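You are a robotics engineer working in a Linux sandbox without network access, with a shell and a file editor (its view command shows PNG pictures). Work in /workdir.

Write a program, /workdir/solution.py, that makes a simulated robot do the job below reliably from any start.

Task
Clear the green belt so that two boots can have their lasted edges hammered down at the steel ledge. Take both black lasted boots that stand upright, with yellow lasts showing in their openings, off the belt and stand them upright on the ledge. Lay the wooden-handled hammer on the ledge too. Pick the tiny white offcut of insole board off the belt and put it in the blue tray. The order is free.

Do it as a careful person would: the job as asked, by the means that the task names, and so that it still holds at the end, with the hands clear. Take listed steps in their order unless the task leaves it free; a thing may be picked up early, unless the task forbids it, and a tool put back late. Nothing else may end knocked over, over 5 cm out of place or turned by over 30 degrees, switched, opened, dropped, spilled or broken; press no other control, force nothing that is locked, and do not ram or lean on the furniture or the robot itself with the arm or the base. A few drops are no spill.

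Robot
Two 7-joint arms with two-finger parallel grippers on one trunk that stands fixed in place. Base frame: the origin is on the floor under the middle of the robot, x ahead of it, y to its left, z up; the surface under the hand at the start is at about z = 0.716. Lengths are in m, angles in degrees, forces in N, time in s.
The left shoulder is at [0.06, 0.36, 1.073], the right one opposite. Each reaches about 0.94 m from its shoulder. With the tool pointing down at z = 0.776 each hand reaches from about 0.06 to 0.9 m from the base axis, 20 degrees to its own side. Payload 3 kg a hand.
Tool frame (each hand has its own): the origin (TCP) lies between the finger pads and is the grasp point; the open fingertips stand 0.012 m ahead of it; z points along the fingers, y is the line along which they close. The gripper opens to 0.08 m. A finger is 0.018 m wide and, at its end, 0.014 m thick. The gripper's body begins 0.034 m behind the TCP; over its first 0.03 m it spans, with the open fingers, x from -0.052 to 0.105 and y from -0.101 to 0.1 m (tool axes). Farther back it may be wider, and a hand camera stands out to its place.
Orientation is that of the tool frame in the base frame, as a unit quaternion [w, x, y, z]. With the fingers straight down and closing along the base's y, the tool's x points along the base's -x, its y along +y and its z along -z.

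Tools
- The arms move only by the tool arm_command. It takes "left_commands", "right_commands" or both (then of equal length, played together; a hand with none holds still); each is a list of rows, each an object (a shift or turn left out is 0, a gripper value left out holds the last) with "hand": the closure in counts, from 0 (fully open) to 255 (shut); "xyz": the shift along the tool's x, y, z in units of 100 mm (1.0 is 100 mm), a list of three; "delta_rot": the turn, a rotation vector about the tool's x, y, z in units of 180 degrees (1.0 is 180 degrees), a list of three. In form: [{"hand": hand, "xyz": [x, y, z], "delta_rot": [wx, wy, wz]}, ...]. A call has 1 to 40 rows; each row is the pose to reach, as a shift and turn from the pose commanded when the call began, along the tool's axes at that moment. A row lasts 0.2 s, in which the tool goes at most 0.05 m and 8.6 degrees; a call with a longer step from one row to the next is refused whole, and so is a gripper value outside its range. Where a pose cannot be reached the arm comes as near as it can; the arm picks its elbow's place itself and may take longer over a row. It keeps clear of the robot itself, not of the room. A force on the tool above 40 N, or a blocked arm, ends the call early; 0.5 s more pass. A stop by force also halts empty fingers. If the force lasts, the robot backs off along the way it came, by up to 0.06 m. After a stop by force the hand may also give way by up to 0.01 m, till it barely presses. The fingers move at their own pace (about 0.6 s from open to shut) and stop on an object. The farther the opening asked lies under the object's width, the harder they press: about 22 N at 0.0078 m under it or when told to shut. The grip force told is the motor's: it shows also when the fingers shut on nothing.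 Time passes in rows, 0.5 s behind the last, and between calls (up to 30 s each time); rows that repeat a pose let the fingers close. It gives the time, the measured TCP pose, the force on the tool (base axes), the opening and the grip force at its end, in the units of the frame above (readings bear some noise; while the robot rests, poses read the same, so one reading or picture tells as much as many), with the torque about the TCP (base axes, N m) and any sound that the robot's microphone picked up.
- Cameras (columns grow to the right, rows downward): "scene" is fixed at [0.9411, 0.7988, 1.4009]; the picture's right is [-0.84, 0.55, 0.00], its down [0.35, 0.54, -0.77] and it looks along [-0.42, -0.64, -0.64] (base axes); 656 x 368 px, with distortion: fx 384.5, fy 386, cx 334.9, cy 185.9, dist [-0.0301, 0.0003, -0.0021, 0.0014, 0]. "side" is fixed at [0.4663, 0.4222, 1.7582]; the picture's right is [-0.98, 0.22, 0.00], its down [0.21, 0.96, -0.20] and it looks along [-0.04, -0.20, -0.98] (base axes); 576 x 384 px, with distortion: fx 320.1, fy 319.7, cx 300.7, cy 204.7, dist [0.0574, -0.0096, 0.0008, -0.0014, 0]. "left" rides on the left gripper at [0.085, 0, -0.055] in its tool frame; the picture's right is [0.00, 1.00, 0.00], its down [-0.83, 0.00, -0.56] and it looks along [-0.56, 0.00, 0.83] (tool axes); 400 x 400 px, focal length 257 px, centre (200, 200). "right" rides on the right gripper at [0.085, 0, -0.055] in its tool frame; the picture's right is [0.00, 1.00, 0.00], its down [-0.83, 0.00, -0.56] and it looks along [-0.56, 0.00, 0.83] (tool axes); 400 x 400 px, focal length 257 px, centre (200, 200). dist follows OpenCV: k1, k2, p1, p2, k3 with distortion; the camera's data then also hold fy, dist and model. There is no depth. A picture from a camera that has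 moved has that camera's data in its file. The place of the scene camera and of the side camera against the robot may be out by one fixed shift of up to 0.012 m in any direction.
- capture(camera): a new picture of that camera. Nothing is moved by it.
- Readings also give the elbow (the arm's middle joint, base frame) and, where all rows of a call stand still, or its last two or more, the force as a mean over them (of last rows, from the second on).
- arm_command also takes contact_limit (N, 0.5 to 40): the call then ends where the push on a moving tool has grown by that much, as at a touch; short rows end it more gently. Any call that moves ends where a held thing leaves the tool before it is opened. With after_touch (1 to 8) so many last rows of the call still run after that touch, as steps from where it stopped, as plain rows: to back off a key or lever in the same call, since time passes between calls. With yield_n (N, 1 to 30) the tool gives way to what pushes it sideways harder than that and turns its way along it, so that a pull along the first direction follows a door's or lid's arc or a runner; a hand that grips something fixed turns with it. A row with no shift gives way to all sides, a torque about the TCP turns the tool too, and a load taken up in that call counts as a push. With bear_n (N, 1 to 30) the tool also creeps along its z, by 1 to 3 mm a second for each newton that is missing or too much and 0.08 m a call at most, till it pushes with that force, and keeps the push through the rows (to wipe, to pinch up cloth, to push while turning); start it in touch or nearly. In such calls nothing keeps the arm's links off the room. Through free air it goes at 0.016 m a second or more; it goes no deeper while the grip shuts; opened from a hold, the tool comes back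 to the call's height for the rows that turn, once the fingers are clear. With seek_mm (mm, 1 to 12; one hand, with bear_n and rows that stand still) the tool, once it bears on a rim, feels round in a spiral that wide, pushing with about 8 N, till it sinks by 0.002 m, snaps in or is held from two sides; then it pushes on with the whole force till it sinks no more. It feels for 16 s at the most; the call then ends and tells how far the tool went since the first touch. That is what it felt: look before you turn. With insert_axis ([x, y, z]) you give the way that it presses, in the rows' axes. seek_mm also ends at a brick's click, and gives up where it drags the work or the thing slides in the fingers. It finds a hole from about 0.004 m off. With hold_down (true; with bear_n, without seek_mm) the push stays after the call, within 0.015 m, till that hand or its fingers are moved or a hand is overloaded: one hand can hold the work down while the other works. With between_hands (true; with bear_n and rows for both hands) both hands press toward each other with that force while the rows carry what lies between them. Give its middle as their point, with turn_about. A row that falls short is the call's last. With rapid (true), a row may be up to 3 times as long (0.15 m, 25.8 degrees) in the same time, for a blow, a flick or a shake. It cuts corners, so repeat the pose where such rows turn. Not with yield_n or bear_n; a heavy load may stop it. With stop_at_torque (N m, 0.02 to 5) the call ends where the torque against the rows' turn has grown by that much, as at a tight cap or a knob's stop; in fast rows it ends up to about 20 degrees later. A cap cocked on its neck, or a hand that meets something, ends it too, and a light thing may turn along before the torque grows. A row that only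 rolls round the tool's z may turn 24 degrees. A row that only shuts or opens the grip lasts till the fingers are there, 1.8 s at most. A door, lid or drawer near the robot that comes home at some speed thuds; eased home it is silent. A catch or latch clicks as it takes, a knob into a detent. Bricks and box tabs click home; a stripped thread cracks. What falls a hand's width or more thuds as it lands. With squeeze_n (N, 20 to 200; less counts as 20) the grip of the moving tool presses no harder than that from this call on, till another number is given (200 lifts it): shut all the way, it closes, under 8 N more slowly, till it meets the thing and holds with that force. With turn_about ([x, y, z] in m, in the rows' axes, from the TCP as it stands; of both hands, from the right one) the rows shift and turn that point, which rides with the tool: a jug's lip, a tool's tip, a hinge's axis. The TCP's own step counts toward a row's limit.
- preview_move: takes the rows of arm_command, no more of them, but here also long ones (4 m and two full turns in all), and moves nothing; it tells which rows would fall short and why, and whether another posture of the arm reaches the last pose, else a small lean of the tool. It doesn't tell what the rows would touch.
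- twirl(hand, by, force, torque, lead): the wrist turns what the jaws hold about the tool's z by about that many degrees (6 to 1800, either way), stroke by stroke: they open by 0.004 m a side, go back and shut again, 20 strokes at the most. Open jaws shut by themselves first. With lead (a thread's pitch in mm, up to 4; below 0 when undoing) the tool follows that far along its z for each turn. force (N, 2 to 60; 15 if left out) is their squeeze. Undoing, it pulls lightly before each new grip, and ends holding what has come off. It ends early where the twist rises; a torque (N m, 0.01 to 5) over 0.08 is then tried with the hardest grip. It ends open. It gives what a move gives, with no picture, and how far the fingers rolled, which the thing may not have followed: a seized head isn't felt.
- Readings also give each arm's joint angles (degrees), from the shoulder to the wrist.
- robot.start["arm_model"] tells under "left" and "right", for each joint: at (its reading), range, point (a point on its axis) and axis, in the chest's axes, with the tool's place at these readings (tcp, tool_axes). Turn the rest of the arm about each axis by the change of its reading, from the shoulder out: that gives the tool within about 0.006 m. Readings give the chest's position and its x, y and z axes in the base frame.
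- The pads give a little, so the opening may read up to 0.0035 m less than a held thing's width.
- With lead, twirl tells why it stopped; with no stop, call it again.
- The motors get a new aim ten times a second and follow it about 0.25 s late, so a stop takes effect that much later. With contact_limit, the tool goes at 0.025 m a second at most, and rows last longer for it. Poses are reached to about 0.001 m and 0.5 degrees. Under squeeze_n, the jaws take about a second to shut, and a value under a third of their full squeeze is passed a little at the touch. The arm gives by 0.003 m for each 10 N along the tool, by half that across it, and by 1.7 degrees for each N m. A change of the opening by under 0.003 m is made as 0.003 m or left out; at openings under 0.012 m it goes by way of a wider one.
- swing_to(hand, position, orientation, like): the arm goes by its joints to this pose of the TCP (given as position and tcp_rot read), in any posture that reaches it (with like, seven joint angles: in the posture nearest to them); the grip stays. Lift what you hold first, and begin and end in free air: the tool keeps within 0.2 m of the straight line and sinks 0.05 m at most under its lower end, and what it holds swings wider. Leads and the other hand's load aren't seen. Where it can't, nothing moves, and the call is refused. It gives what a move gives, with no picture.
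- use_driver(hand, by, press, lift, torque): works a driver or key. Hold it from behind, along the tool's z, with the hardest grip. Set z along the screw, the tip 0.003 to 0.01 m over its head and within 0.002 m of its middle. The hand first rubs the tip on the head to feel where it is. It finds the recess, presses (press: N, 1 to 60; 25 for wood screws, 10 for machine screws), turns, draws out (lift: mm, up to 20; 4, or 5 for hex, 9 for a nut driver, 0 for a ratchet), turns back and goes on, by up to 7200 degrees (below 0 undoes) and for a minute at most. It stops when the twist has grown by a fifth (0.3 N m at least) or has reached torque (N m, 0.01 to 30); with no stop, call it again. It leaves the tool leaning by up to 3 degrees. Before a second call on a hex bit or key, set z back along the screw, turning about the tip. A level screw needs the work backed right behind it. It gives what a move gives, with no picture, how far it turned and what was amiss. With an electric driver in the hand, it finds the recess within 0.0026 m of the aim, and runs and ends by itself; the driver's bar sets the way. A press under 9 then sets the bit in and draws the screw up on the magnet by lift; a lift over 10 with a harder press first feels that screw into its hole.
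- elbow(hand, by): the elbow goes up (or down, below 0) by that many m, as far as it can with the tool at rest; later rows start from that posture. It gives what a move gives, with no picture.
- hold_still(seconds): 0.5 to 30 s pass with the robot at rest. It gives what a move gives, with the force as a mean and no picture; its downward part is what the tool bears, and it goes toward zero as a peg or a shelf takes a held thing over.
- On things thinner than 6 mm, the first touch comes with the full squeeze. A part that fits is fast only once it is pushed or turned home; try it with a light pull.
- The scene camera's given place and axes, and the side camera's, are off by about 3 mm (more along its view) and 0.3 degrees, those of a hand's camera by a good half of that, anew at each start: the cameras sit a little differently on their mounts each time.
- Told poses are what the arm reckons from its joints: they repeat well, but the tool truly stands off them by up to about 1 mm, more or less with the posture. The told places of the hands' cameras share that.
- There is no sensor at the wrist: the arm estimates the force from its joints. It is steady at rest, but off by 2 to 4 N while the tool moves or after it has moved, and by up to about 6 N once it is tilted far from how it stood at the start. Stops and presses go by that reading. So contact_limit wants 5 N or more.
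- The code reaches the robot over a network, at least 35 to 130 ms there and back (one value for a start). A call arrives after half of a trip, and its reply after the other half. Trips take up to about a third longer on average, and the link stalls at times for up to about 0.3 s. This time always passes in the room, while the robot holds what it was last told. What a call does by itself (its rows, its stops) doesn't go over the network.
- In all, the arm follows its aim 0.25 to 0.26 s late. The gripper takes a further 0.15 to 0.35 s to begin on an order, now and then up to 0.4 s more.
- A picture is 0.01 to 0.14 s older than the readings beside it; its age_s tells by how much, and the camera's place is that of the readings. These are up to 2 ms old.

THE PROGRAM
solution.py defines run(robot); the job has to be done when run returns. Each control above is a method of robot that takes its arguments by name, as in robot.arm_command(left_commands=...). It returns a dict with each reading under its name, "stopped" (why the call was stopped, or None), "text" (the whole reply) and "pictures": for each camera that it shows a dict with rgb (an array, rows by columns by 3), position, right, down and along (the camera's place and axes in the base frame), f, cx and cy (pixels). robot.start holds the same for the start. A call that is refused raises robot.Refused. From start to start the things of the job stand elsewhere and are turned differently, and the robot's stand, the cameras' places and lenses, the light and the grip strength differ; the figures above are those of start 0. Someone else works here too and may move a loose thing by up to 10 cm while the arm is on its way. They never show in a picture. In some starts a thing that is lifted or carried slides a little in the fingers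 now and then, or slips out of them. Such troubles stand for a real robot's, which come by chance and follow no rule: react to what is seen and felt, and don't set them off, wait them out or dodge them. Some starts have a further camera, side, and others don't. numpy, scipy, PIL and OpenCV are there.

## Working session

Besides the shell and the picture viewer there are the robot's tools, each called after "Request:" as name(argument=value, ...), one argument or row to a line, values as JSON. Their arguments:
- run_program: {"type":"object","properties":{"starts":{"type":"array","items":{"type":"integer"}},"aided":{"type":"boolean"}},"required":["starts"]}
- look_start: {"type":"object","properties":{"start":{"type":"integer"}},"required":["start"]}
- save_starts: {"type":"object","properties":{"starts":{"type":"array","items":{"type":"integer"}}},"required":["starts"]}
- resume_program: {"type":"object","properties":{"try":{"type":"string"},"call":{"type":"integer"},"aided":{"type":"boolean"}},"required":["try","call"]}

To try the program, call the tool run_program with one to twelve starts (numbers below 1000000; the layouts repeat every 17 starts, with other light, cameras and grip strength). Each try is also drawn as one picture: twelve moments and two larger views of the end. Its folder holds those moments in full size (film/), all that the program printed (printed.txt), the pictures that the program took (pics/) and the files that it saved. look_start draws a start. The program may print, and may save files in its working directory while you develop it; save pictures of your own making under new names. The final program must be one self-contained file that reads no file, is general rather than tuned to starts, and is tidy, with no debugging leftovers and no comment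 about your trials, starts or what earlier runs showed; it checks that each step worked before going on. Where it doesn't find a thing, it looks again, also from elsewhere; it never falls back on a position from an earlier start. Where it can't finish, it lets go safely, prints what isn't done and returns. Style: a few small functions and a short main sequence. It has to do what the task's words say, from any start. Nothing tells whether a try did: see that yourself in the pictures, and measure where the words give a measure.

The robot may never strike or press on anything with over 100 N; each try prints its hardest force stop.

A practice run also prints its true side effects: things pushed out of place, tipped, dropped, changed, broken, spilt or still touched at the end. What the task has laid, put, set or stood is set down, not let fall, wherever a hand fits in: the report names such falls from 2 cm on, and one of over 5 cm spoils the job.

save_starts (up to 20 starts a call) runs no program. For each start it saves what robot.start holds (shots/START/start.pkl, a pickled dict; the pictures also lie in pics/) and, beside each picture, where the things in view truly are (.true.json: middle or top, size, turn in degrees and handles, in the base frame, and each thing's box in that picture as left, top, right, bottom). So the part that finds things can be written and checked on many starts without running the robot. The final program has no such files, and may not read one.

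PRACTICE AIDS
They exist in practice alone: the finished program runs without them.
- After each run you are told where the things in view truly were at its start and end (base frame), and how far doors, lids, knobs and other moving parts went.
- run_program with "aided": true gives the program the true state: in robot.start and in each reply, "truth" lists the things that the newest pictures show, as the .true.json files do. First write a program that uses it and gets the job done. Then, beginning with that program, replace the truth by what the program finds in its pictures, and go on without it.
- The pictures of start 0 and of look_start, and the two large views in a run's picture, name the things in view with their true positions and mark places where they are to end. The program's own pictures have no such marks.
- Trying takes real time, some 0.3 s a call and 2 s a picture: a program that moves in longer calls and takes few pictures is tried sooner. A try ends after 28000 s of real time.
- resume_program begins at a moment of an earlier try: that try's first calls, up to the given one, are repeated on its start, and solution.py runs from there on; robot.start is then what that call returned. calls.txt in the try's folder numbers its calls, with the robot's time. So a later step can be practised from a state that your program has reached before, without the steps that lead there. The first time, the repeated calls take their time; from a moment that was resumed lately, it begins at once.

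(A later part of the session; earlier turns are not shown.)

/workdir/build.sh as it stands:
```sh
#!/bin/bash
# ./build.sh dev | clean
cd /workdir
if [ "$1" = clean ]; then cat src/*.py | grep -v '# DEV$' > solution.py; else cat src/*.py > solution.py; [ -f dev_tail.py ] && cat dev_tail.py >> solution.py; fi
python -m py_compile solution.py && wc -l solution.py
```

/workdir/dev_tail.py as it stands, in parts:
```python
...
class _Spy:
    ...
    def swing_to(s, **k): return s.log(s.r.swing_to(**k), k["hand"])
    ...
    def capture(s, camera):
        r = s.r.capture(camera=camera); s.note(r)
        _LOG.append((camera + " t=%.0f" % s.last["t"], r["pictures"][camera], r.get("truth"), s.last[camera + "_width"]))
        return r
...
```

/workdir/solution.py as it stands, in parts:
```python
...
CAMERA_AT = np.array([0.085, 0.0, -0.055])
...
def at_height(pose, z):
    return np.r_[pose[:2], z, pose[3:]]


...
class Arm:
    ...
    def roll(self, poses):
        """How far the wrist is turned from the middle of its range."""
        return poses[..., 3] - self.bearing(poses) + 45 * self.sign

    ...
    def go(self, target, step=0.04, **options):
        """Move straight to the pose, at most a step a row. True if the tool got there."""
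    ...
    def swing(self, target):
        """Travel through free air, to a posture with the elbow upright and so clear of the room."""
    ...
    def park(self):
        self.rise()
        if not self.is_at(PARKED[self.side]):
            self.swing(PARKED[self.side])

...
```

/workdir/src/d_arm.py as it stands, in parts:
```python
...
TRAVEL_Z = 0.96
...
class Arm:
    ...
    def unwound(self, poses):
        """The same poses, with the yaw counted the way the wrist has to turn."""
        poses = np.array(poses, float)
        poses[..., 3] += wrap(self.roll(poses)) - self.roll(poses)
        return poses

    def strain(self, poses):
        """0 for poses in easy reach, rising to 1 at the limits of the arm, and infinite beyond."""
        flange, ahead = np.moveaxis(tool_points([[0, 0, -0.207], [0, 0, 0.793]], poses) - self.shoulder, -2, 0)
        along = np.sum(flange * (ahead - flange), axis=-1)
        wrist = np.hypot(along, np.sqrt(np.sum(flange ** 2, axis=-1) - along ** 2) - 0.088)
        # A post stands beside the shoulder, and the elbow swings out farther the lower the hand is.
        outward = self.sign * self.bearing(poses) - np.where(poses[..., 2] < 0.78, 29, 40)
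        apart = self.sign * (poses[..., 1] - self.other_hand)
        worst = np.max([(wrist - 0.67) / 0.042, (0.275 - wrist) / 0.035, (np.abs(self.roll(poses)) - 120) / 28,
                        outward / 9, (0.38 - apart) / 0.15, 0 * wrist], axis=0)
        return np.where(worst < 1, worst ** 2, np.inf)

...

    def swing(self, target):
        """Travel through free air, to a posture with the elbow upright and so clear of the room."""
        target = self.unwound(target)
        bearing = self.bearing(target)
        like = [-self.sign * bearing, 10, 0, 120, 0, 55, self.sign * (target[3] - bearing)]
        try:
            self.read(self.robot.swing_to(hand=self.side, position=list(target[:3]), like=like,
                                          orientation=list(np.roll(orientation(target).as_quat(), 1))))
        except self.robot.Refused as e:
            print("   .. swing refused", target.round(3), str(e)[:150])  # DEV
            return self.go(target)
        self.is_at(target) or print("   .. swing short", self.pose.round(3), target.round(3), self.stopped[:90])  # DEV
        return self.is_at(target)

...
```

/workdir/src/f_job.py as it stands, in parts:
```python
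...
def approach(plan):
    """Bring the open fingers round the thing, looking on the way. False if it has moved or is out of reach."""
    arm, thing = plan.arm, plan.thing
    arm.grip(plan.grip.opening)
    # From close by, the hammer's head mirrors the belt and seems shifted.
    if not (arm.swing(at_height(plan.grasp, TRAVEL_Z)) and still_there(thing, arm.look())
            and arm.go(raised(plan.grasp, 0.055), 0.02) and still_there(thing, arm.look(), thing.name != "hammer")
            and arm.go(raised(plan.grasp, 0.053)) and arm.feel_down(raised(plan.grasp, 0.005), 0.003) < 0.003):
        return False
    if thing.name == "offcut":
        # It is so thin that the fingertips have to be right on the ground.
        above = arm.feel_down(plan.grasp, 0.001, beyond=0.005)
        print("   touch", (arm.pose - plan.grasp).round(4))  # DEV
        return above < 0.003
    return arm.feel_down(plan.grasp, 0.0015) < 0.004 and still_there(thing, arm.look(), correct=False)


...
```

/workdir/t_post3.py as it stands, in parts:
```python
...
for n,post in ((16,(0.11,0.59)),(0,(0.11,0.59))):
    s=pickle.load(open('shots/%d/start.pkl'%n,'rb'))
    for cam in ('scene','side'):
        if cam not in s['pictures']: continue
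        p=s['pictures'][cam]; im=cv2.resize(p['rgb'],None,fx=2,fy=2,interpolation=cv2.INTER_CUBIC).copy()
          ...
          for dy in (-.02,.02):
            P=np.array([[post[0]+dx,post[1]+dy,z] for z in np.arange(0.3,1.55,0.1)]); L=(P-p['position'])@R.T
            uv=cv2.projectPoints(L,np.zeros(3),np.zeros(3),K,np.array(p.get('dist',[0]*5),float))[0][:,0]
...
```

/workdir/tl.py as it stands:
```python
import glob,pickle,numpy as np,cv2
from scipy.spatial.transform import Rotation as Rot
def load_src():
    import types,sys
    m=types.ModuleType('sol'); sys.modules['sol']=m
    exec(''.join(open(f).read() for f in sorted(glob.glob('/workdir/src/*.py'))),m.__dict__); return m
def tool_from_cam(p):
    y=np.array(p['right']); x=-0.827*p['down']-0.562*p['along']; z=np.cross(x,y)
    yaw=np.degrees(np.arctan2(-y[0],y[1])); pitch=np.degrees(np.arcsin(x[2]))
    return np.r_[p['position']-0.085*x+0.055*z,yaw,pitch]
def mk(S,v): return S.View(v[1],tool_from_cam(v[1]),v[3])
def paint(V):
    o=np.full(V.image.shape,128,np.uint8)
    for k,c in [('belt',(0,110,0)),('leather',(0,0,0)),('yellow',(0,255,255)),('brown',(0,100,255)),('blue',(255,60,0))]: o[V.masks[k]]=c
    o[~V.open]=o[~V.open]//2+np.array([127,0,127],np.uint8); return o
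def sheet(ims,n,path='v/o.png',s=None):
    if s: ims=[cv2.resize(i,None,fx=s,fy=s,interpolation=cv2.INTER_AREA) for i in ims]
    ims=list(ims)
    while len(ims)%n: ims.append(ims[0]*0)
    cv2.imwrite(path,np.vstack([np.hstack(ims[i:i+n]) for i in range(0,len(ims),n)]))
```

View /workdir/v/post.png

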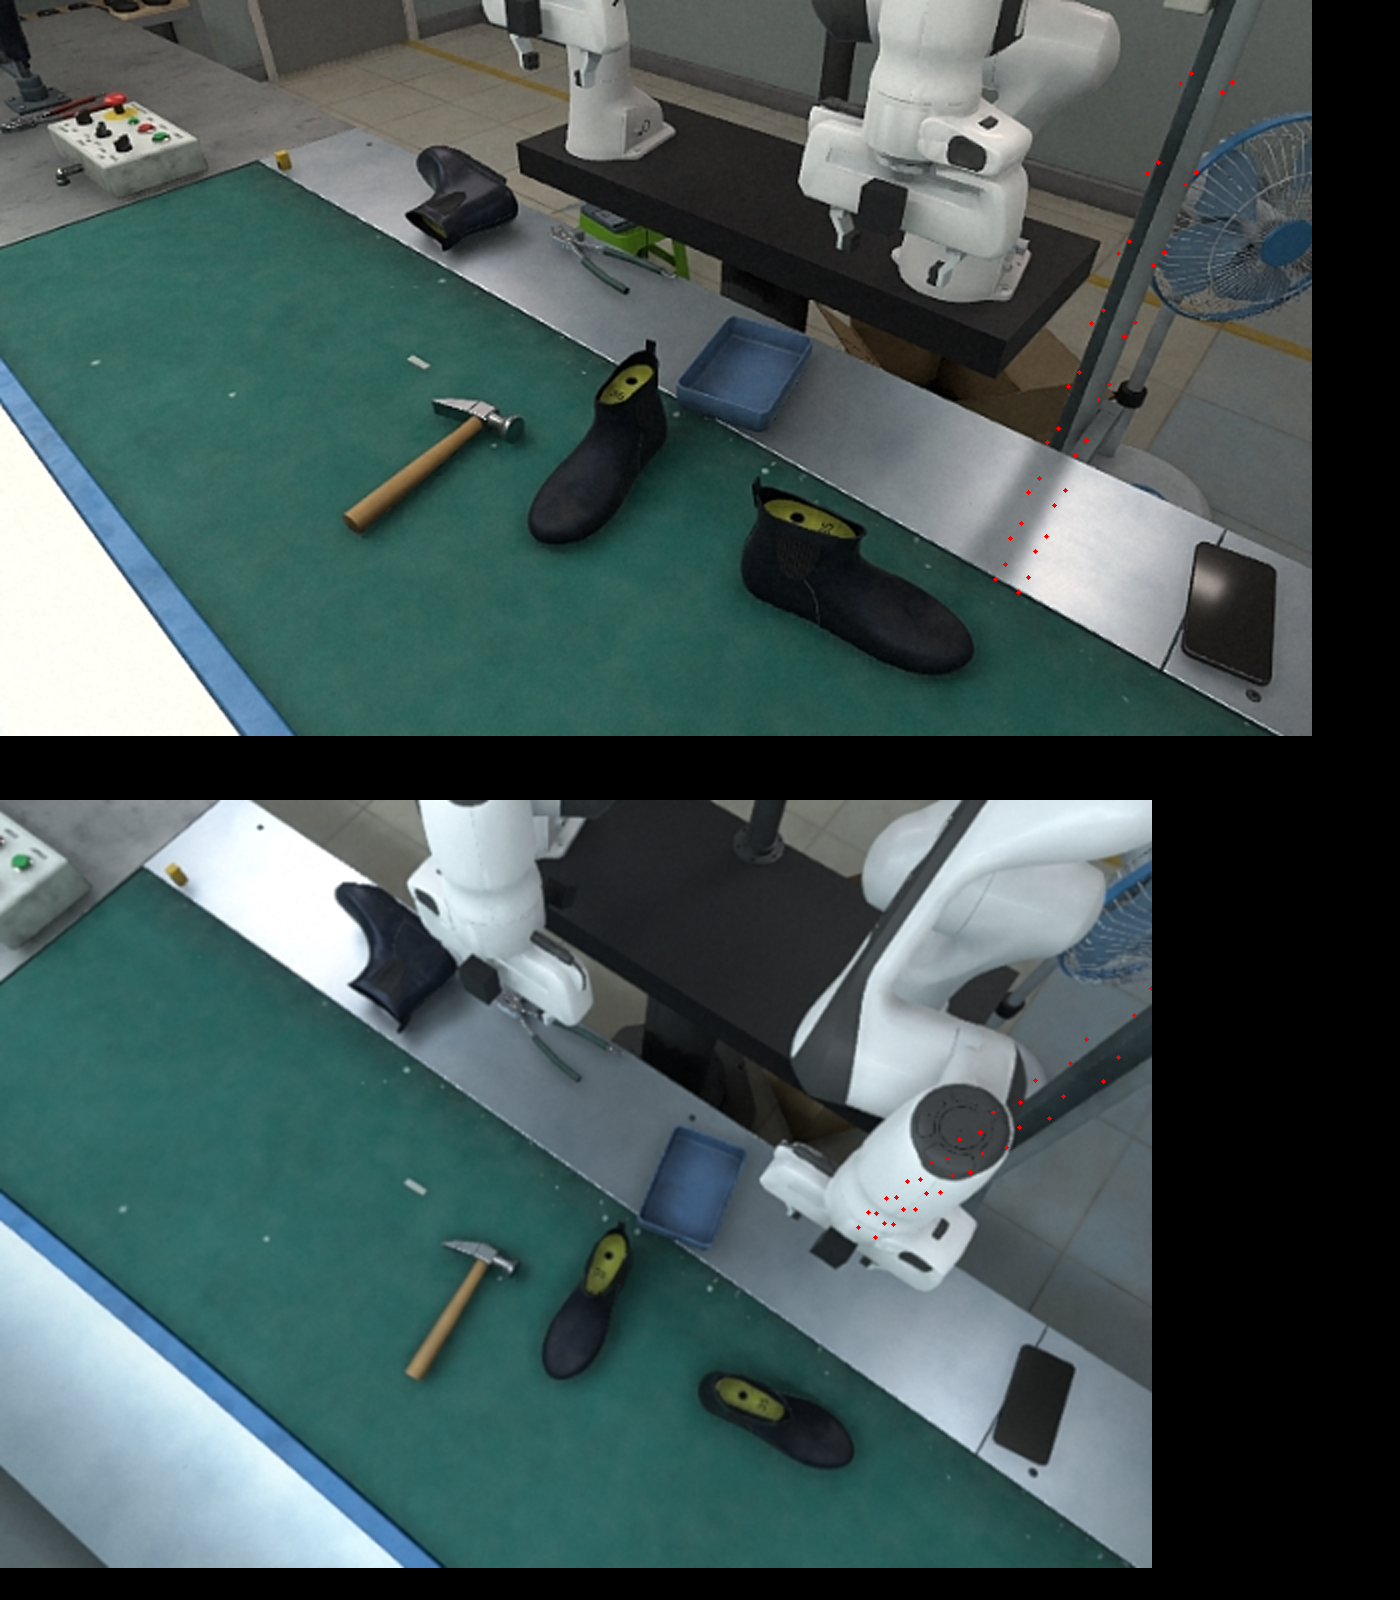

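```bash
cd /workdir && cat > t_post4.py <<'E'
import pickle,numpy as np,cv2,sys,json
from PIL import Image
out=[]
for n in range(17):
    s=pickle.load(open('shots/%d/start.pkl'%n,'rb'))
    for cam in ('scene','side'):
        if cam not in s['pictures']: continue
        p=s['pictures'][cam]; R=np.array([p['right'],p['down'],p['along']]); K=np.array([[p['f'],0,p['cx']],[0,p.get('fy',p['f']),p['cy']],[0,0,1]])
        L=(np.array([[0.09,0.6,1.36]])-p['position'])@R.T
        uv=cv2.projectPoints(L,np.zeros(3),np.zeros(3),K,np.array(p.get('dist',[0]*5),float))[0][0,0]
        h,w=p['rgb'].shape[:2]
        if -20<uv[0]<w+20 and -30<uv[1]<h+20:
            print(n,cam,uv.round(),np.round(p['position'],2))
            pad=np.pad(p['rgb'],((100,100),(100,100),(0,0))); u,v=(uv+100).astype(int)
            c=cv2.resize(pad[v-60:v+90,u-75:u+75],(450,450),interpolation=cv2.INTER_CUBIC); cv2.putText(c,'%d %s'%(n,cam),(5,440),0,0.8,(255,255,0),2); out.append(c)
out=out[:9]; out+=[0*out[0]]*(-len(out)%3)
Image.fromarray(np.vstack([np.hstack(out[i:i+3]) for i in range(0,len(out),3)])).save('v/post.png')
E
python t_post4.py
```

```text
Traceback (most recent call last):
  File "/workdir/t_post4.py", line 16, in <module>
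    out=out[:9]; out+=[0*out[0]]*(-len(out)%3)
                         ~~~^^^
IndexError: list index out of range
```

View /workdir/v/post.png

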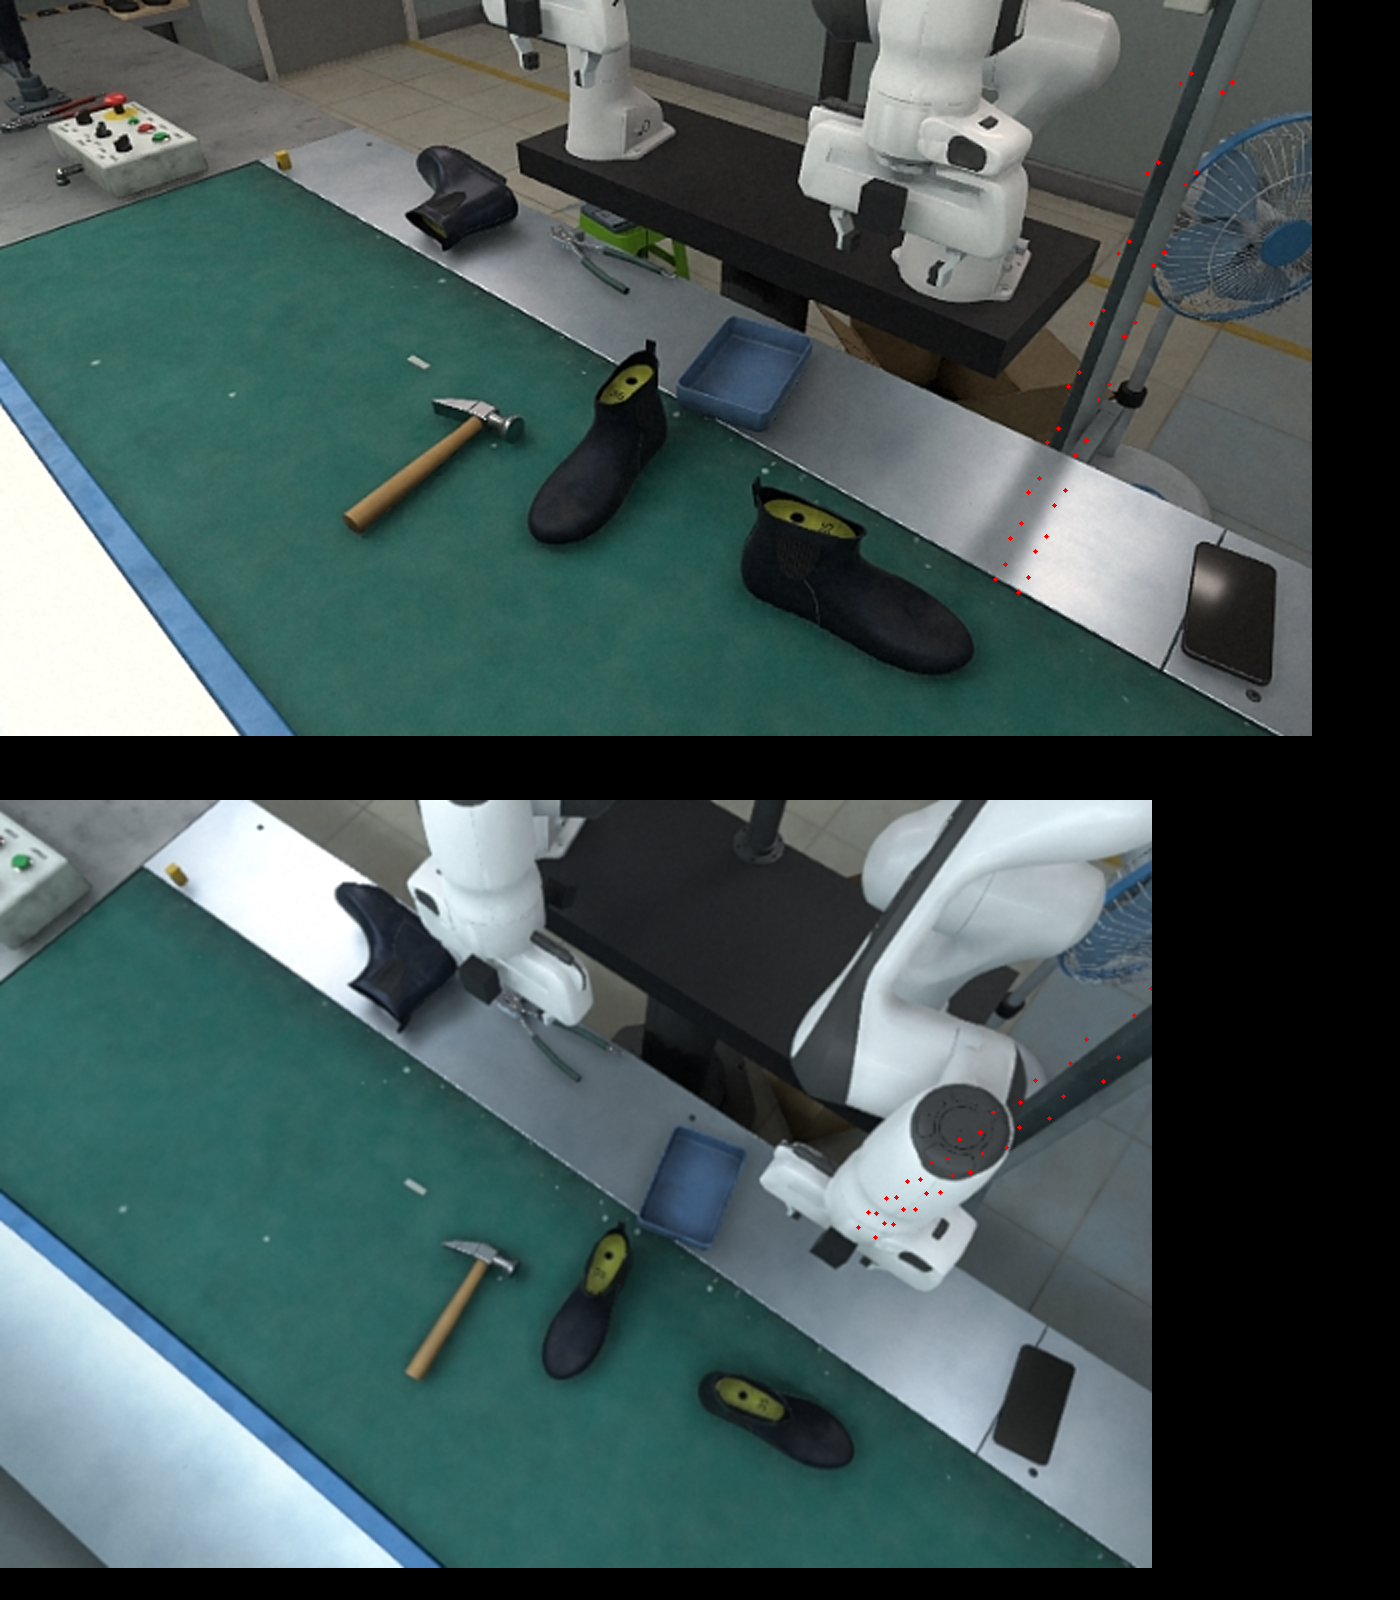

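```bash
cd /workdir && cat src/*.py | grep -v '# DEV$' > solution.py && cat >> solution.py <<'E'

def run(robot):
    from PIL import Image
    import pickle
    arm, right = Arm(robot, "left"), Arm(robot, "right")
    right.park(); arm.park()
    last = {}
    read = arm.read
    def spy(r): last.update(r); read(r)
    arm.read = spy
    pics = []
    def shoot(at, target, name):
        along = np.subtract(target, at); along /= np.linalg.norm(along)
        rt = np.cross(along, [0, 0, 1.]); rt /= np.linalg.norm(rt); down = np.cross(along, rt)
        C = np.array([[0, 1, 0], [-0.83, 0, -0.56], [-0.56, 0, 0.83]]); 
        R = Rotation.from_matrix(np.array([rt, down, along]).T @ C)
        pos = np.array(at) - R.apply(CAMERA_AT)
        try:
            robot.swing_to(hand="right", position=list(pos), orientation=list(np.roll(R.as_quat(), 1)))
        except robot.Refused as e: print(name, e); return
        p = robot.capture(camera="right")["pictures"]["right"]; pics.append(p); Image.fromarray(p["rgb"]).save(name + ".png")
    shoot((0.45, 0.05, 1.42), (0.11, 0.59, 1.3), "a0")
    p = np.array([0.406, 0.62, 0.812, -60, 0])
    arm.swing(at_height(p, 0.96)); arm.go(p, 0.02)
    print(last["left_joint angles"], last["left_elbow"])
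    shoot((0.45, 0.05, 1.42), (0.11, 0.59, 1.3), "a1")
    shoot((0.55, 0.2, 1.55), (0.11, 0.59, 1.3), "a2")
    pickle.dump(pics, open("p.pkl", "wb"))
E
```

```text
(no output)
```

Request:
run_program(
  starts=[50],
  aided=true,
)

```text
start 50: the program ran to its end; ended at 15 s after 9 calls; force stops 0; side effects: none; picture: runs/019_start50/film.png
truly, at the start (base frame, m): insole offcut middle [0.687, -0.074, 0.717], turned 94.0 degrees; scrap tray middle [0.437, 0.273, 0.737], turned 15.0 degrees; shoe hammer middle [0.794, 0.092, 0.729], turned -172.0 degrees; steel ledge top [0.407, 0.15, 0.72], turned 0.0 degrees; lasted boot middle [0.678, 0.258, 0.779], turned 12.0 degrees; lasted boot middle [0.645, 0.557, 0.779], turned 103.0 degrees; lasting pincers middle [0.354, -0.086, 0.728], turned -97.0 degrees; green pincer handle middle [0.33, -0.076, 0.728], turned to 12.9 degrees (shut 0.0, open 32.0); outer heel margin of the first open boot middle [0.346, -0.33, 0.79], turned to 72.0 degrees (shut 0.0, open 125.0); half-lasted boot middle [0.43, -0.381, 0.755], turned -89.0 degrees; outer ball margin of the first open boot middle [0.347, -0.403, 0.799], turned to 72.0 degrees (shut 0.0, open 125.0)
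truly, at the end (base frame, m): insole offcut middle [0.687, -0.074, 0.717], turned 94.0 degrees; scrap tray middle [0.437, 0.273, 0.737], turned 15.0 degrees; shoe hammer middle [0.794, 0.092, 0.729], turned -172.0 degrees; steel ledge top [0.407, 0.15, 0.72], turned 0.0 degrees; lasted boot middle [0.678, 0.258, 0.779], turned 12.0 degrees; lasted boot middle [0.645, 0.557, 0.779], turned 103.0 degrees; mobile phone middle [0.41, 0.83, 0.724], turned 100.0 degrees
truly, parts that move: green pincer handle turns from 0 (shut) to 32 (open) degrees: 12.9 at the start, 12.9 to 12.9 on the way, 12.9 at the end; outer heel margin of the first open boot turns from 0 (shut) to 125 (open) degrees: 72 at the start, 72 to 72 on the way, 72 at the end; outer ball margin of the first open boot turns from 0 (shut) to 125 (open) degrees: 72 at the start, 72 to 72 on the way, 72 at the end; line lamp switch turns from -12 (shut) to 12 (open) degrees: 12 at the start, 12 to 12 on the way, 12 at the end
[-33.3, 13.4, -3.2, 149.5, 2.1, 17.1, -98.4] [0.1861, 0.4482, 1.361]
a2 it found no way there; nothing moved
```

```bash
cd /workdir && cat > t_post5.py <<'E'
import pickle,numpy as np,cv2
from PIL import Image
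o=[]
for p in pickle.load(open('runs/019_start50/p.pkl','rb')):
    im=cv2.resize(p['rgb'],None,fx=2,fy=2,interpolation=cv2.INTER_CUBIC).copy(); R=np.array([p['right'],p['down'],p['along']])
    for z in np.arange(0.9,1.7,0.1):
      for dx,dy in ((.02,-.02),(-.02,-.02),(.02,.02)):
        L=(np.array([0.11+dx,0.59+dy,z])-p['position'])@R.T; u=(np.array([p['cx'],p['cy']])+p['f']*L[:2]/L[2])*2
        cv2.circle(im,tuple(int(x) for x in u),2,(255,0,0),-1)
      cv2.putText(im,'%.1f'%z,tuple(int(x) for x in u+[8,0]),0,0.4,(255,255,0),1)
    o.append(im)
Image.fromarray(np.hstack(o)).save('v/post.png')
E
python t_post5.py
```

```text
(no output)
```

View /workdir/v/post.png

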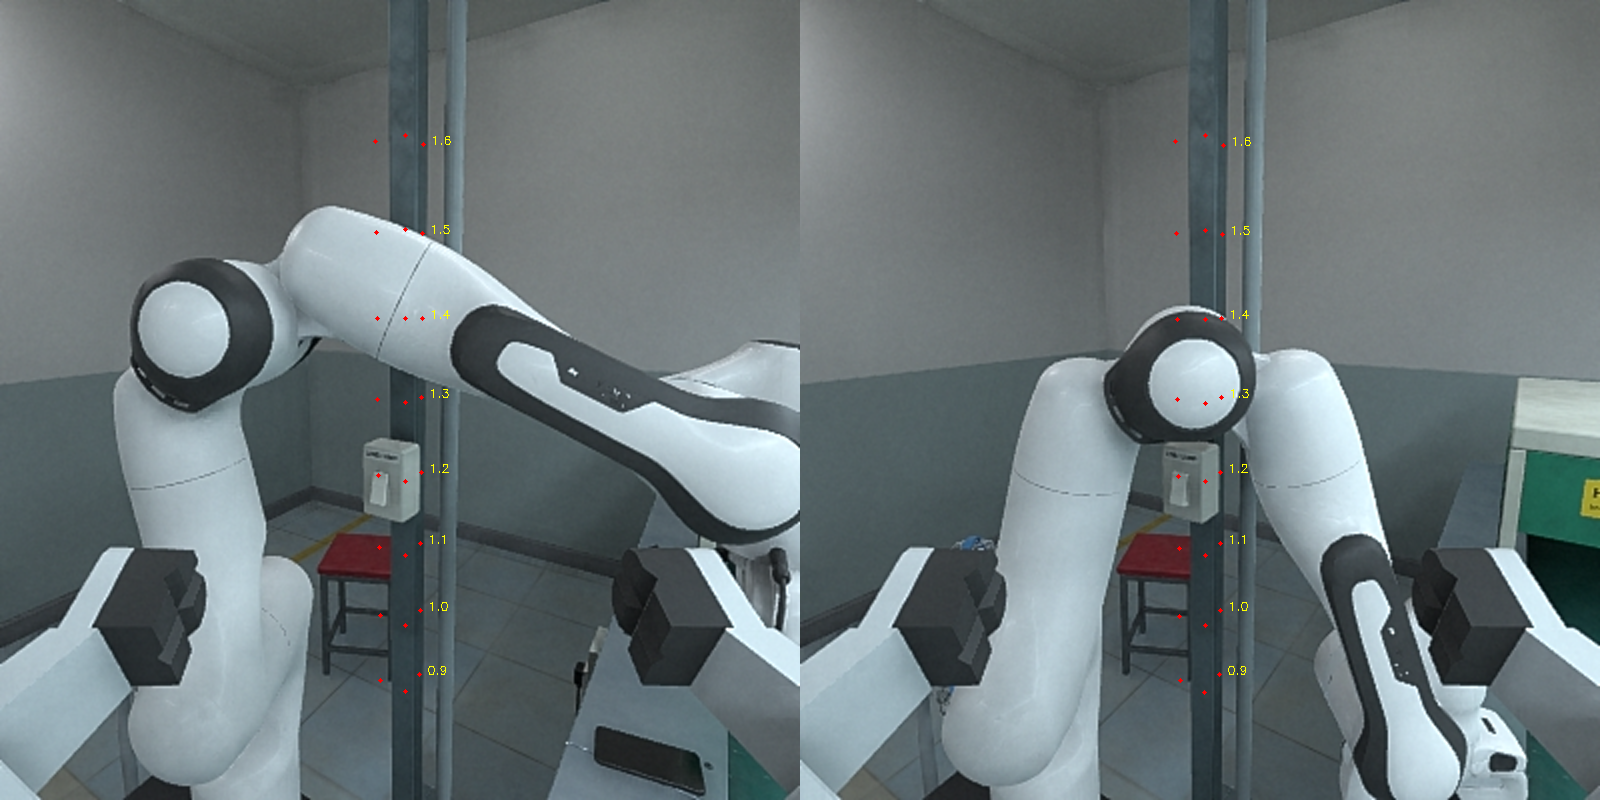

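```bash
cd /workdir && cat > t_post.py <<'E'
import pickle,glob,numpy as np,re,sys
from scipy.spatial.transform import Rotation as Rot
from scipy.optimize import least_squares
M=pickle.load(open('shots/0/start.pkl','rb'))['arm_model']['left']
def chain(q):
    P=np.array(M['point'],float); A=np.array(M['axis'],float)
    for k in range(4):
        R=Rot.from_rotvec(A[k]*np.radians(q[k]-M['at'][k])); P[k+1:]=R.apply(P[k+1:]-P[k])+P[k]; A[k+1:]=R.apply(A[k+1:])
    return P+[0,0,1.073],A
W=np.array([(a,b,1-a-b) for a in np.linspace(0,1,21) for b in np.linspace(0,1,21) if a+b<=1.0001])
def tri(q,L):
    P,A=chain(q); stub=P[4]+0.26*A[4]
    return W@np.array([P[3],P[3]+L*A[3],stub])
def d_pipe(q,p,L=0.07,r=0.052): return np.linalg.norm(tri(q,L)[:,:2]-p,axis=1).min()-r-0.011
def d_post(q,p,L=0.07,r=0.052): return np.linalg.norm(np.maximum(np.abs(tri(q,L)[:,:2]-p)-0.016,0),axis=1).min()-r
PIPE=np.array([0.16,0.60]); POST=np.array([0.112,0.6])
def dist(q,off): return min(d_pipe(q,PIPE+off),d_post(q,POST+off))
if len(sys.argv)==1:
    B=[[-31.7,18.9,-11.3,139.6],[-33.2,23.8,-8.4,130.3],[-33.4,17.7,-14.7,142.6]]
    F=[[-29.7,30.9,-23.2,120],[-44,15,4,147],[-41,14,1,148]]
    p=pickle.load(open('runs/019_start50/p.pkl','rb'))[0]; R=np.array([p['right'],p['down'],p['along']])
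    def ray(u,v): d=np.array([(u/2-p['cx'])/p['f'],(v/2-p['cy'])/p['f'],1])@R; return d[:2]/np.linalg.norm(d[:2])
    for name,u in (('pipe',455),('post',408)):
        d=ray(u,150); print(name,[(np.array(p['position'][:2])+t*d).round(3) for t in (0.58,0.62,0.66)])
    d=ray(455,150)
    for t in (0.58,0.6,0.62,0.64,0.66):
        pp=np.array(p['position'][:2])+t*d
        for L in (0.06,0.08): print(pp.round(3),L,[round(d_pipe(q,pp,L),3) for q in B+F])
for d in sys.argv[1:]:
    edge=float(re.search(r'SCENE (\S+)',open(d+'/log.txt').read()).group(1)); n=int(d.split('start')[1])%17
    off=np.array([0 if edge>0.49 else -0.05,0.05 if n in(7,14) else 0])
    Q=[q for q in pickle.load(open(d+'/q.pkl','rb')) if q[1]=='left']; q=min(Q,key=lambda q:dist(q[2],off))
    print(d[5:],off,'%.3f'%dist(q[2],off),'worst stand %.3f'%dist(q[2],0*off),np.round(q[4],3),np.round(q[2]))
E
python t_post.py | sed 's/np.float64//g'
```

```text
pipe [array([0.191, 0.57 ]), array([0.174, 0.606]), array([0.156, 0.641])]
post [array([0.148, 0.546]), array([0.128, 0.58 ]), array([0.107, 0.614])]
[0.191 0.57 ] 0.06 [(-0.017), (-0.024), (-0.028), (-0.034), (-0.019), (-0.013)]
[0.191 0.57 ] 0.08 [(-0.029), (-0.038), (-0.037), (-0.05), (-0.028), (-0.022)]
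[0.183 0.588] 0.06 [(0.003), (-0.004), (-0.008), (-0.014), (0.001), (0.006)]
[0.183 0.588] 0.08 [(-0.009), (-0.019), (-0.018), (-0.03), (-0.009), (-0.004)]
[0.174 0.606] 0.06 [(0.023), (0.016), (0.012), (0.006), (0.02), (0.025)]
[0.174 0.606] 0.08 [(0.01), (-0.0), (0.002), (-0.01), (0.009), (0.015)]
[0.165 0.624] 0.06 [(0.042), (0.036), (0.032), (0.026), (0.039), (0.045)]
[0.165 0.624] 0.08 [(0.029), (0.019), (0.022), (0.01), (0.028), (0.034)]
[0.156 0.641] 0.06 [(0.062), (0.055), (0.052), (0.046), (0.059), (0.064)]
[0.156 0.641] 0.08 [(0.048), (0.038), (0.041), (0.03), (0.046), (0.052)]
```

```bash
cd /workdir && python - <<'E'
import re
s=open('t_post.py').read()
s=s.replace("L=0.07,r=0.052","L=0.06,r=0.052").replace("PIPE=np.array([0.16,0.60])","PIPE=np.array([0.181,0.592])")
open('t_post.py','w').write(s)
s=open('src/d_arm.py').read()
s=s.replace('''        outward = self.sign * self.bearing(poses) - np.where(poses[..., 2] < 0.78, 29, 40)
''','''        outward = self.sign * self.bearing(flange + self.shoulder) - np.where(poses[..., 2] < 0.78, 27, 35)
''')
s=s.replace('''    def swing(self, target):
        """Travel through free air, to a posture with the elbow upright and so clear of the room."""
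        target = self.unwound(target)
        bearing = self.bearing(target)
        like = [-self.sign * bearing, 10, 0, 120, 0, 55, self.sign * (target[3] - bearing)]
''','''    def swing(self, target, tuck=0):
        """Travel through free air. The elbow ends upright, or turned inward by the tuck, and so clear of the room."""
        target = self.unwound(target)
        bearing = self.bearing(target)
        like = [tuck - self.sign * bearing, 10, -tuck, 120, 0, 55, self.sign * (target[3] - bearing)]
''')
open('src/d_arm.py','w').write(s)
s=open('src/f_job.py').read()
s=s.replace("arm.swing(at_height(plan.grasp, TRAVEL_Z))","arm.swing(at_height(plan.grasp, TRAVEL_Z), tuck=20)")
open('src/f_job.py','w').write(s)
E
./build.sh dev; python t_post.py runs/015_* runs/016_* runs/017_*; cat t_syn.py; cat pr.sh
```

```text
834 solution.py
015_start34 [0 0] 0.009 worst stand 0.009 [0.398 0.645 0.812] [ -41.   14.    1.  148.   -0.   18. -160.]
015_start35 [-0.05  0.  ] 0.048 worst stand 0.048 [0.37  0.636 0.96 ] [-18. -14. -24. 151.  -9.  42.  35.]
015_start36 [-0.05  0.  ] 0.034 worst stand 0.023 [0.369 0.635 0.812] [ -33.   11.   -7.  153.    4.   16. -155.]
015_start37 [-0.05  0.  ] 0.034 worst stand 0.022 [0.368 0.636 0.812] [-34.  11.  -7. 153.   5.  15.  24.]
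015_start38 [0 0] 0.032 worst stand 0.032 [0.389 0.636 0.813] [-25.  13. -13. 150.   9.  17.  13.]
015_start39 [-0.05  0.  ] 0.037 worst stand 0.027 [0.392 0.634 0.812] [ -30.   13.   -8.  150.    7.   17. -135.]
016_start40 [0 0] 0.032 worst stand 0.032 [0.397 0.637 0.812] [-25.  14. -12. 149.  10.  18.  13.]
016_start41 [-0.05  0.05] 0.055 worst stand -0.007 [0.396 0.674 0.812] [ -46.   16.    2.  144.   -1.   20. -122.]
016_start42 [0 0] 0.026 worst stand 0.026 [0.397 0.645 0.812] [-28.  14. -10. 148.   9.  18.  14.]
016_start43 [-0.05  0.  ] 0.046 worst stand 0.034 [0.368 0.643 0.812] [-22.  12. -18. 152.  14.  16.  17.]
016_start44 [0 0] 0.023 worst stand 0.023 [0.427 0.63  0.812] [-33.  16.  -3. 145.   2.  19. -98.]
016_start45 [-0.05  0.  ] 0.040 worst stand 0.028 [0.369 0.635 0.812] [-29.  12. -11. 153.   9.  15.  22.]
017_start46 [-0.05  0.  ] 0.012 worst stand -0.001 [0.396 0.67  0.812] [ -43.   16.    0.  145.    0.   20. -143.]
017_start47 [-0.05  0.  ] 0.050 worst stand 0.040 [0.379 0.629 0.812] [ -20.   12.  -17.  152.   13.   16. -109.]
017_start48 [-0.05  0.05] 0.065 worst stand 0.003 [0.392 0.666 0.812] [ -41.   15.   -2.  146.    1.   19. -133.]
017_start49 [0 0] 0.021 worst stand 0.021 [0.42  0.629 0.812] [-35.  15.  -2. 147.   2.  19. -98.]
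017_start50 [0 0] 0.005 worst stand 0.005 [0.406 0.645 0.812] [ -44.   15.    4.  147.   -3.   18. -157.]
import tl,pickle,numpy as np,time,cv2,sys,copy,io,contextlib,os
from collections import Counter
from scipy import ndimage
from t_plan import S,arms,draw
from t_all import surveys
def base():
    if os.path.exists('v/base.pkl'): return pickle.load(open('v/base.pkl','rb'))
    B=[]
    for f in ('015_start34','017_start50','016_start44'):
        V=next(surveys(f'runs/{f}/views.pkl'))[1]; vs=[tl.mk(S,v) for v in V]; sc=S.Scene(vs,S.find_edge(vs)); B.append((sc.bare,sc.clutter,sc.edge))
    bare=B[0][0].copy(); mid=(S.YS>0.0)&(S.YS<0.72); ledge=(S.XS>B[0][2]-0.218)&(S.XS<B[0][2]-0.002)
    bare[np.ix_(ledge,mid)]=True; cl=B[0][1].copy(); cl[:,mid]=0
    r=(bare,cl,B[0][2]); pickle.dump(r,open('v/base.pkl','wb')); return r
BARE,CL,EDGE=base()
def free(th,others,gap):
    m=ndimage.binary_dilation(S.height_map(th)>0,iterations=gap)
    return all(not (m&(S.height_map(o)>0)).any() for o in others if o is not th)
def layout(seed):
    rng=np.random.default_rng(seed); dx=-12*(rng.random()<0.55); dy=12*(rng.random()<0.15)
    sc=S.Scene.__new__(S.Scene); sc.edge=EDGE+dx*S.CELL; oy=dy*S.CELL; xl=sc.edge-0.11
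    sc.bare=np.roll(BARE,(dx,dy),(0,1)); sc.clutter=np.roll(CL,(dx,dy),(0,1))
    sc.ledge=np.outer((S.XS>sc.edge-0.22)&(S.XS<sc.edge),np.ones(len(S.YS),bool)); T=[]
    def add(name,shape,xs,ys,z,ok,yaws=(-180,180),test=lambda th:True):
        while True:
            th=S.Thing(name,shape,np.array([rng.uniform(*xs),oy+rng.uniform(*ys),z,rng.uniform(*yaws)]),1)
            if ok(S.put(th.footprint,th.pose)) and free(th,T,5) and test(th): T.append(th); return th
    sc.tray=add('tray',S.TRAY,(xl-0.055,xl+0.035),(0.10,0.31),S.LEDGE_Z,lambda p:p[:,0].max()<sc.edge+0.005 and p[:,0].min()>sc.edge-0.25)
    on=lambda p:p[:,0].min()>sc.edge-0.005
    sc.boots=[add('boot',S.BOOT,(sc.edge+0.07,sc.edge+0.26),ys,S.BELT_Z,on) for ys in ((0.17,0.32),(0.39,0.57))]
    far=lambda th,a:min(np.linalg.norm(S.put([[a,0,0]],th.pose)[0,:2]-[0.06,y]) for y in (0.36,-0.36))
    if rng.random()<0.35: sc.hammer=add('hammer',S.HAMMERS[rng.integers(2)],(sc.edge+0.17,sc.edge+0.39),(-0.06,0.11),S.BELT_Z,on,(168,192),lambda th:far(th,0.052)<0.85)
    else: sc.hammer=add('hammer',S.HAMMERS[rng.integers(2)],(sc.edge+0.09,sc.edge+0.33),(-0.13,0.1),S.BELT_Z,on,test=lambda th:far(th,0.015)<0.785)
    sc.offcut=add('offcut',S.OFFCUT,(sc.edge+0.03,sc.edge+0.3),(-0.11,0.26),S.BELT_Z,on,test=lambda th:far(th,0)<0.815)
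    sc.things=T; sc.bare0=sc.bare.copy(); return sc,rng
def rebare(sc):
    cover=np.max([S.height_map(t) for t in sc.things],axis=0)>0
    sc.bare=sc.bare0&~ndimage.binary_dilation(cover,iterations=2)
def sim(seed,trouble):
    sc,rng=layout(seed); old=[]; costs=[]; moved=not trouble or rng.random()<0.3
    for k in range(12):
        rebare(sc); buf=io.StringIO()
        with contextlib.redirect_stdout(buf): p=S.next_plan(sc,arms,Counter())
        if not p: break
        th=p.thing; keep=th.pose.copy(); costs.append((th.name[0],float(buf.getvalue().split()[1]),round(float(p.via[2]-p.place[2]),3)))
        if not moved and rng.random()<0.5:
            moved=True
            for _ in range(50):
                a=rng.uniform(0,6.28); th.pose=keep+np.r_[rng.uniform(0.05,0.1)*np.array([np.cos(a),np.sin(a)]),0,rng.uniform(-10,10)]
                if free(th,sc.things,1) and S.put(th.footprint,th.pose)[:,0].min()>sc.edge: break
            else: th.pose=keep
            continue
        old.append((p.grasp,p.via,p.place,p.arm.side,S.put(th.footprint,th.pose))); end=p.place
        if trouble and rng.random()<0.25:
            u=rng.random(); a,b=(p.grasp,p.via) if rng.random()<np.linalg.norm((p.via-p.grasp)[:2])/(np.linalg.norm((p.via-p.grasp)[:2])+np.linalg.norm((p.via-p.place)[:2])) else (p.via,p.place); end=a+(b-a)*u
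        yaw=end[3]-p.grip.turn; th.pose=np.r_[S.put([[-p.grip.along,0,0]],[*end[:2],0,yaw])[0],yaw]; th.pose[2]=S.ground_z(th.pose,sc.edge)
        if end is not p.place and not (th.name=='offcut' and sc.in_tray(th)) and not free(th,sc.things,1): th.pose=keep
    return sc,old,costs
if __name__=='__main__':
    trouble=int(sys.argv[1]); ims=[]; n=0
    for seed in (range(int(sys.argv[2]),int(sys.argv[3])) if len(sys.argv)==4 else map(int,sys.argv[2].split(','))):
        t0=time.time(); sc,old,costs=sim(seed,trouble); left=[t.name for t in sc.misplaced()]; n+=1
        if left or max(c[1] for c in costs)>14 or max(c[2] for c in costs)>0.056:
            print(seed,'LEFT' if left else '',left,costs,'%.0fs'%(time.time()-t0),flush=True)
        if left: im=draw(sc,old).copy(); cv2.putText(im,f'{seed} {left}',(5,15),0,0.55,(255,255,255)); ims.append(im)
    print(n,'layouts')
    if ims: tl.sheet(ims[:12],3,path=f'v/syn{trouble}.png',s=0.75)
#!/bin/bash
for d in "$@"; do echo "=== $d"; grep -v -e SCENE -e '^   grip .* True' -e 'placed True' $d/log.txt | sed 's/Grip(along=//; s/tip_height=//; s/held_width=([^)]*), //; s/opening=//; s/cost=//; s/grasp \[[^]]*\] via \[[^ ]* *[^ ]* *[^ ]* */via z[/; s/the commanded.*//; s/  */ /g' | cut -c1-200; done
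```

```bash
cd /workdir && (timeout 550 python t_syn.py 0 0 50 > v/s0.txt 2>&1 & timeout 550 python t_syn.py 1 100 140 > v/s1.txt 2>&1; wait); cat v/s0.txt v/s1.txt
```

```text
1  [] [('b', 4.9, 0.038), ('b', 13.8, 0.038), ('h', 5.1, 0.03), ('o', 6.3, 0.086)] 7s
2  [] [('b', 4.7, 0.038), ('b', 5.3, 0.038), ('h', 5.3, 0.065), ('o', 2.9, 0.043)] 6s
11  [] [('b', 5.4, 0.038), ('b', 6.3, 0.038), ('h', 15.4, 0.059), ('o', 2.8, 0.043)] 8s
15  [] [('b', 4.2, 0.038), ('b', 4.5, 0.038), ('h', 5.7, 0.065), ('o', 2.8, 0.043)] 12s
27  [] [('b', 4.1, 0.038), ('b', 4.5, 0.038), ('h', 10.1, 0.065), ('o', 2.7, 0.043)] 10s
28  [] [('b', 4.5, 0.038), ('b', 4.5, 0.038), ('h', 4.4, 0.065), ('o', 3.2, 0.043)] 11s
50 layouts
109  [] [('b', 5.1, 0.038), ('b', 5.0, 0.038), ('h', 5.3, 0.065), ('o', 3.3, 0.043)] 7s
113  [] [('b', 5.1, 0.038), ('b', 5.5, 0.038), ('b', 8.5, 0.059), ('h', 2.9, 0.03), ('o', 2.8, 0.043), ('o', 2.7, 0.043)] 18s
134 LEFT ['offcut'] [('b', 4.5, 0.038), ('b', 4.7, 0.038), ('b', 10.7, 0.038), ('h', 2.4, 0.03), ('h', 3.5, 0.03), ('o', 3.7, 0.043)] 14s
135  [] [('b', 4.6, 0.038), ('b', 9.5, 0.073), ('h', 4.4, 0.03), ('o', 3.7, 0.043)] 10s
40 layouts
```

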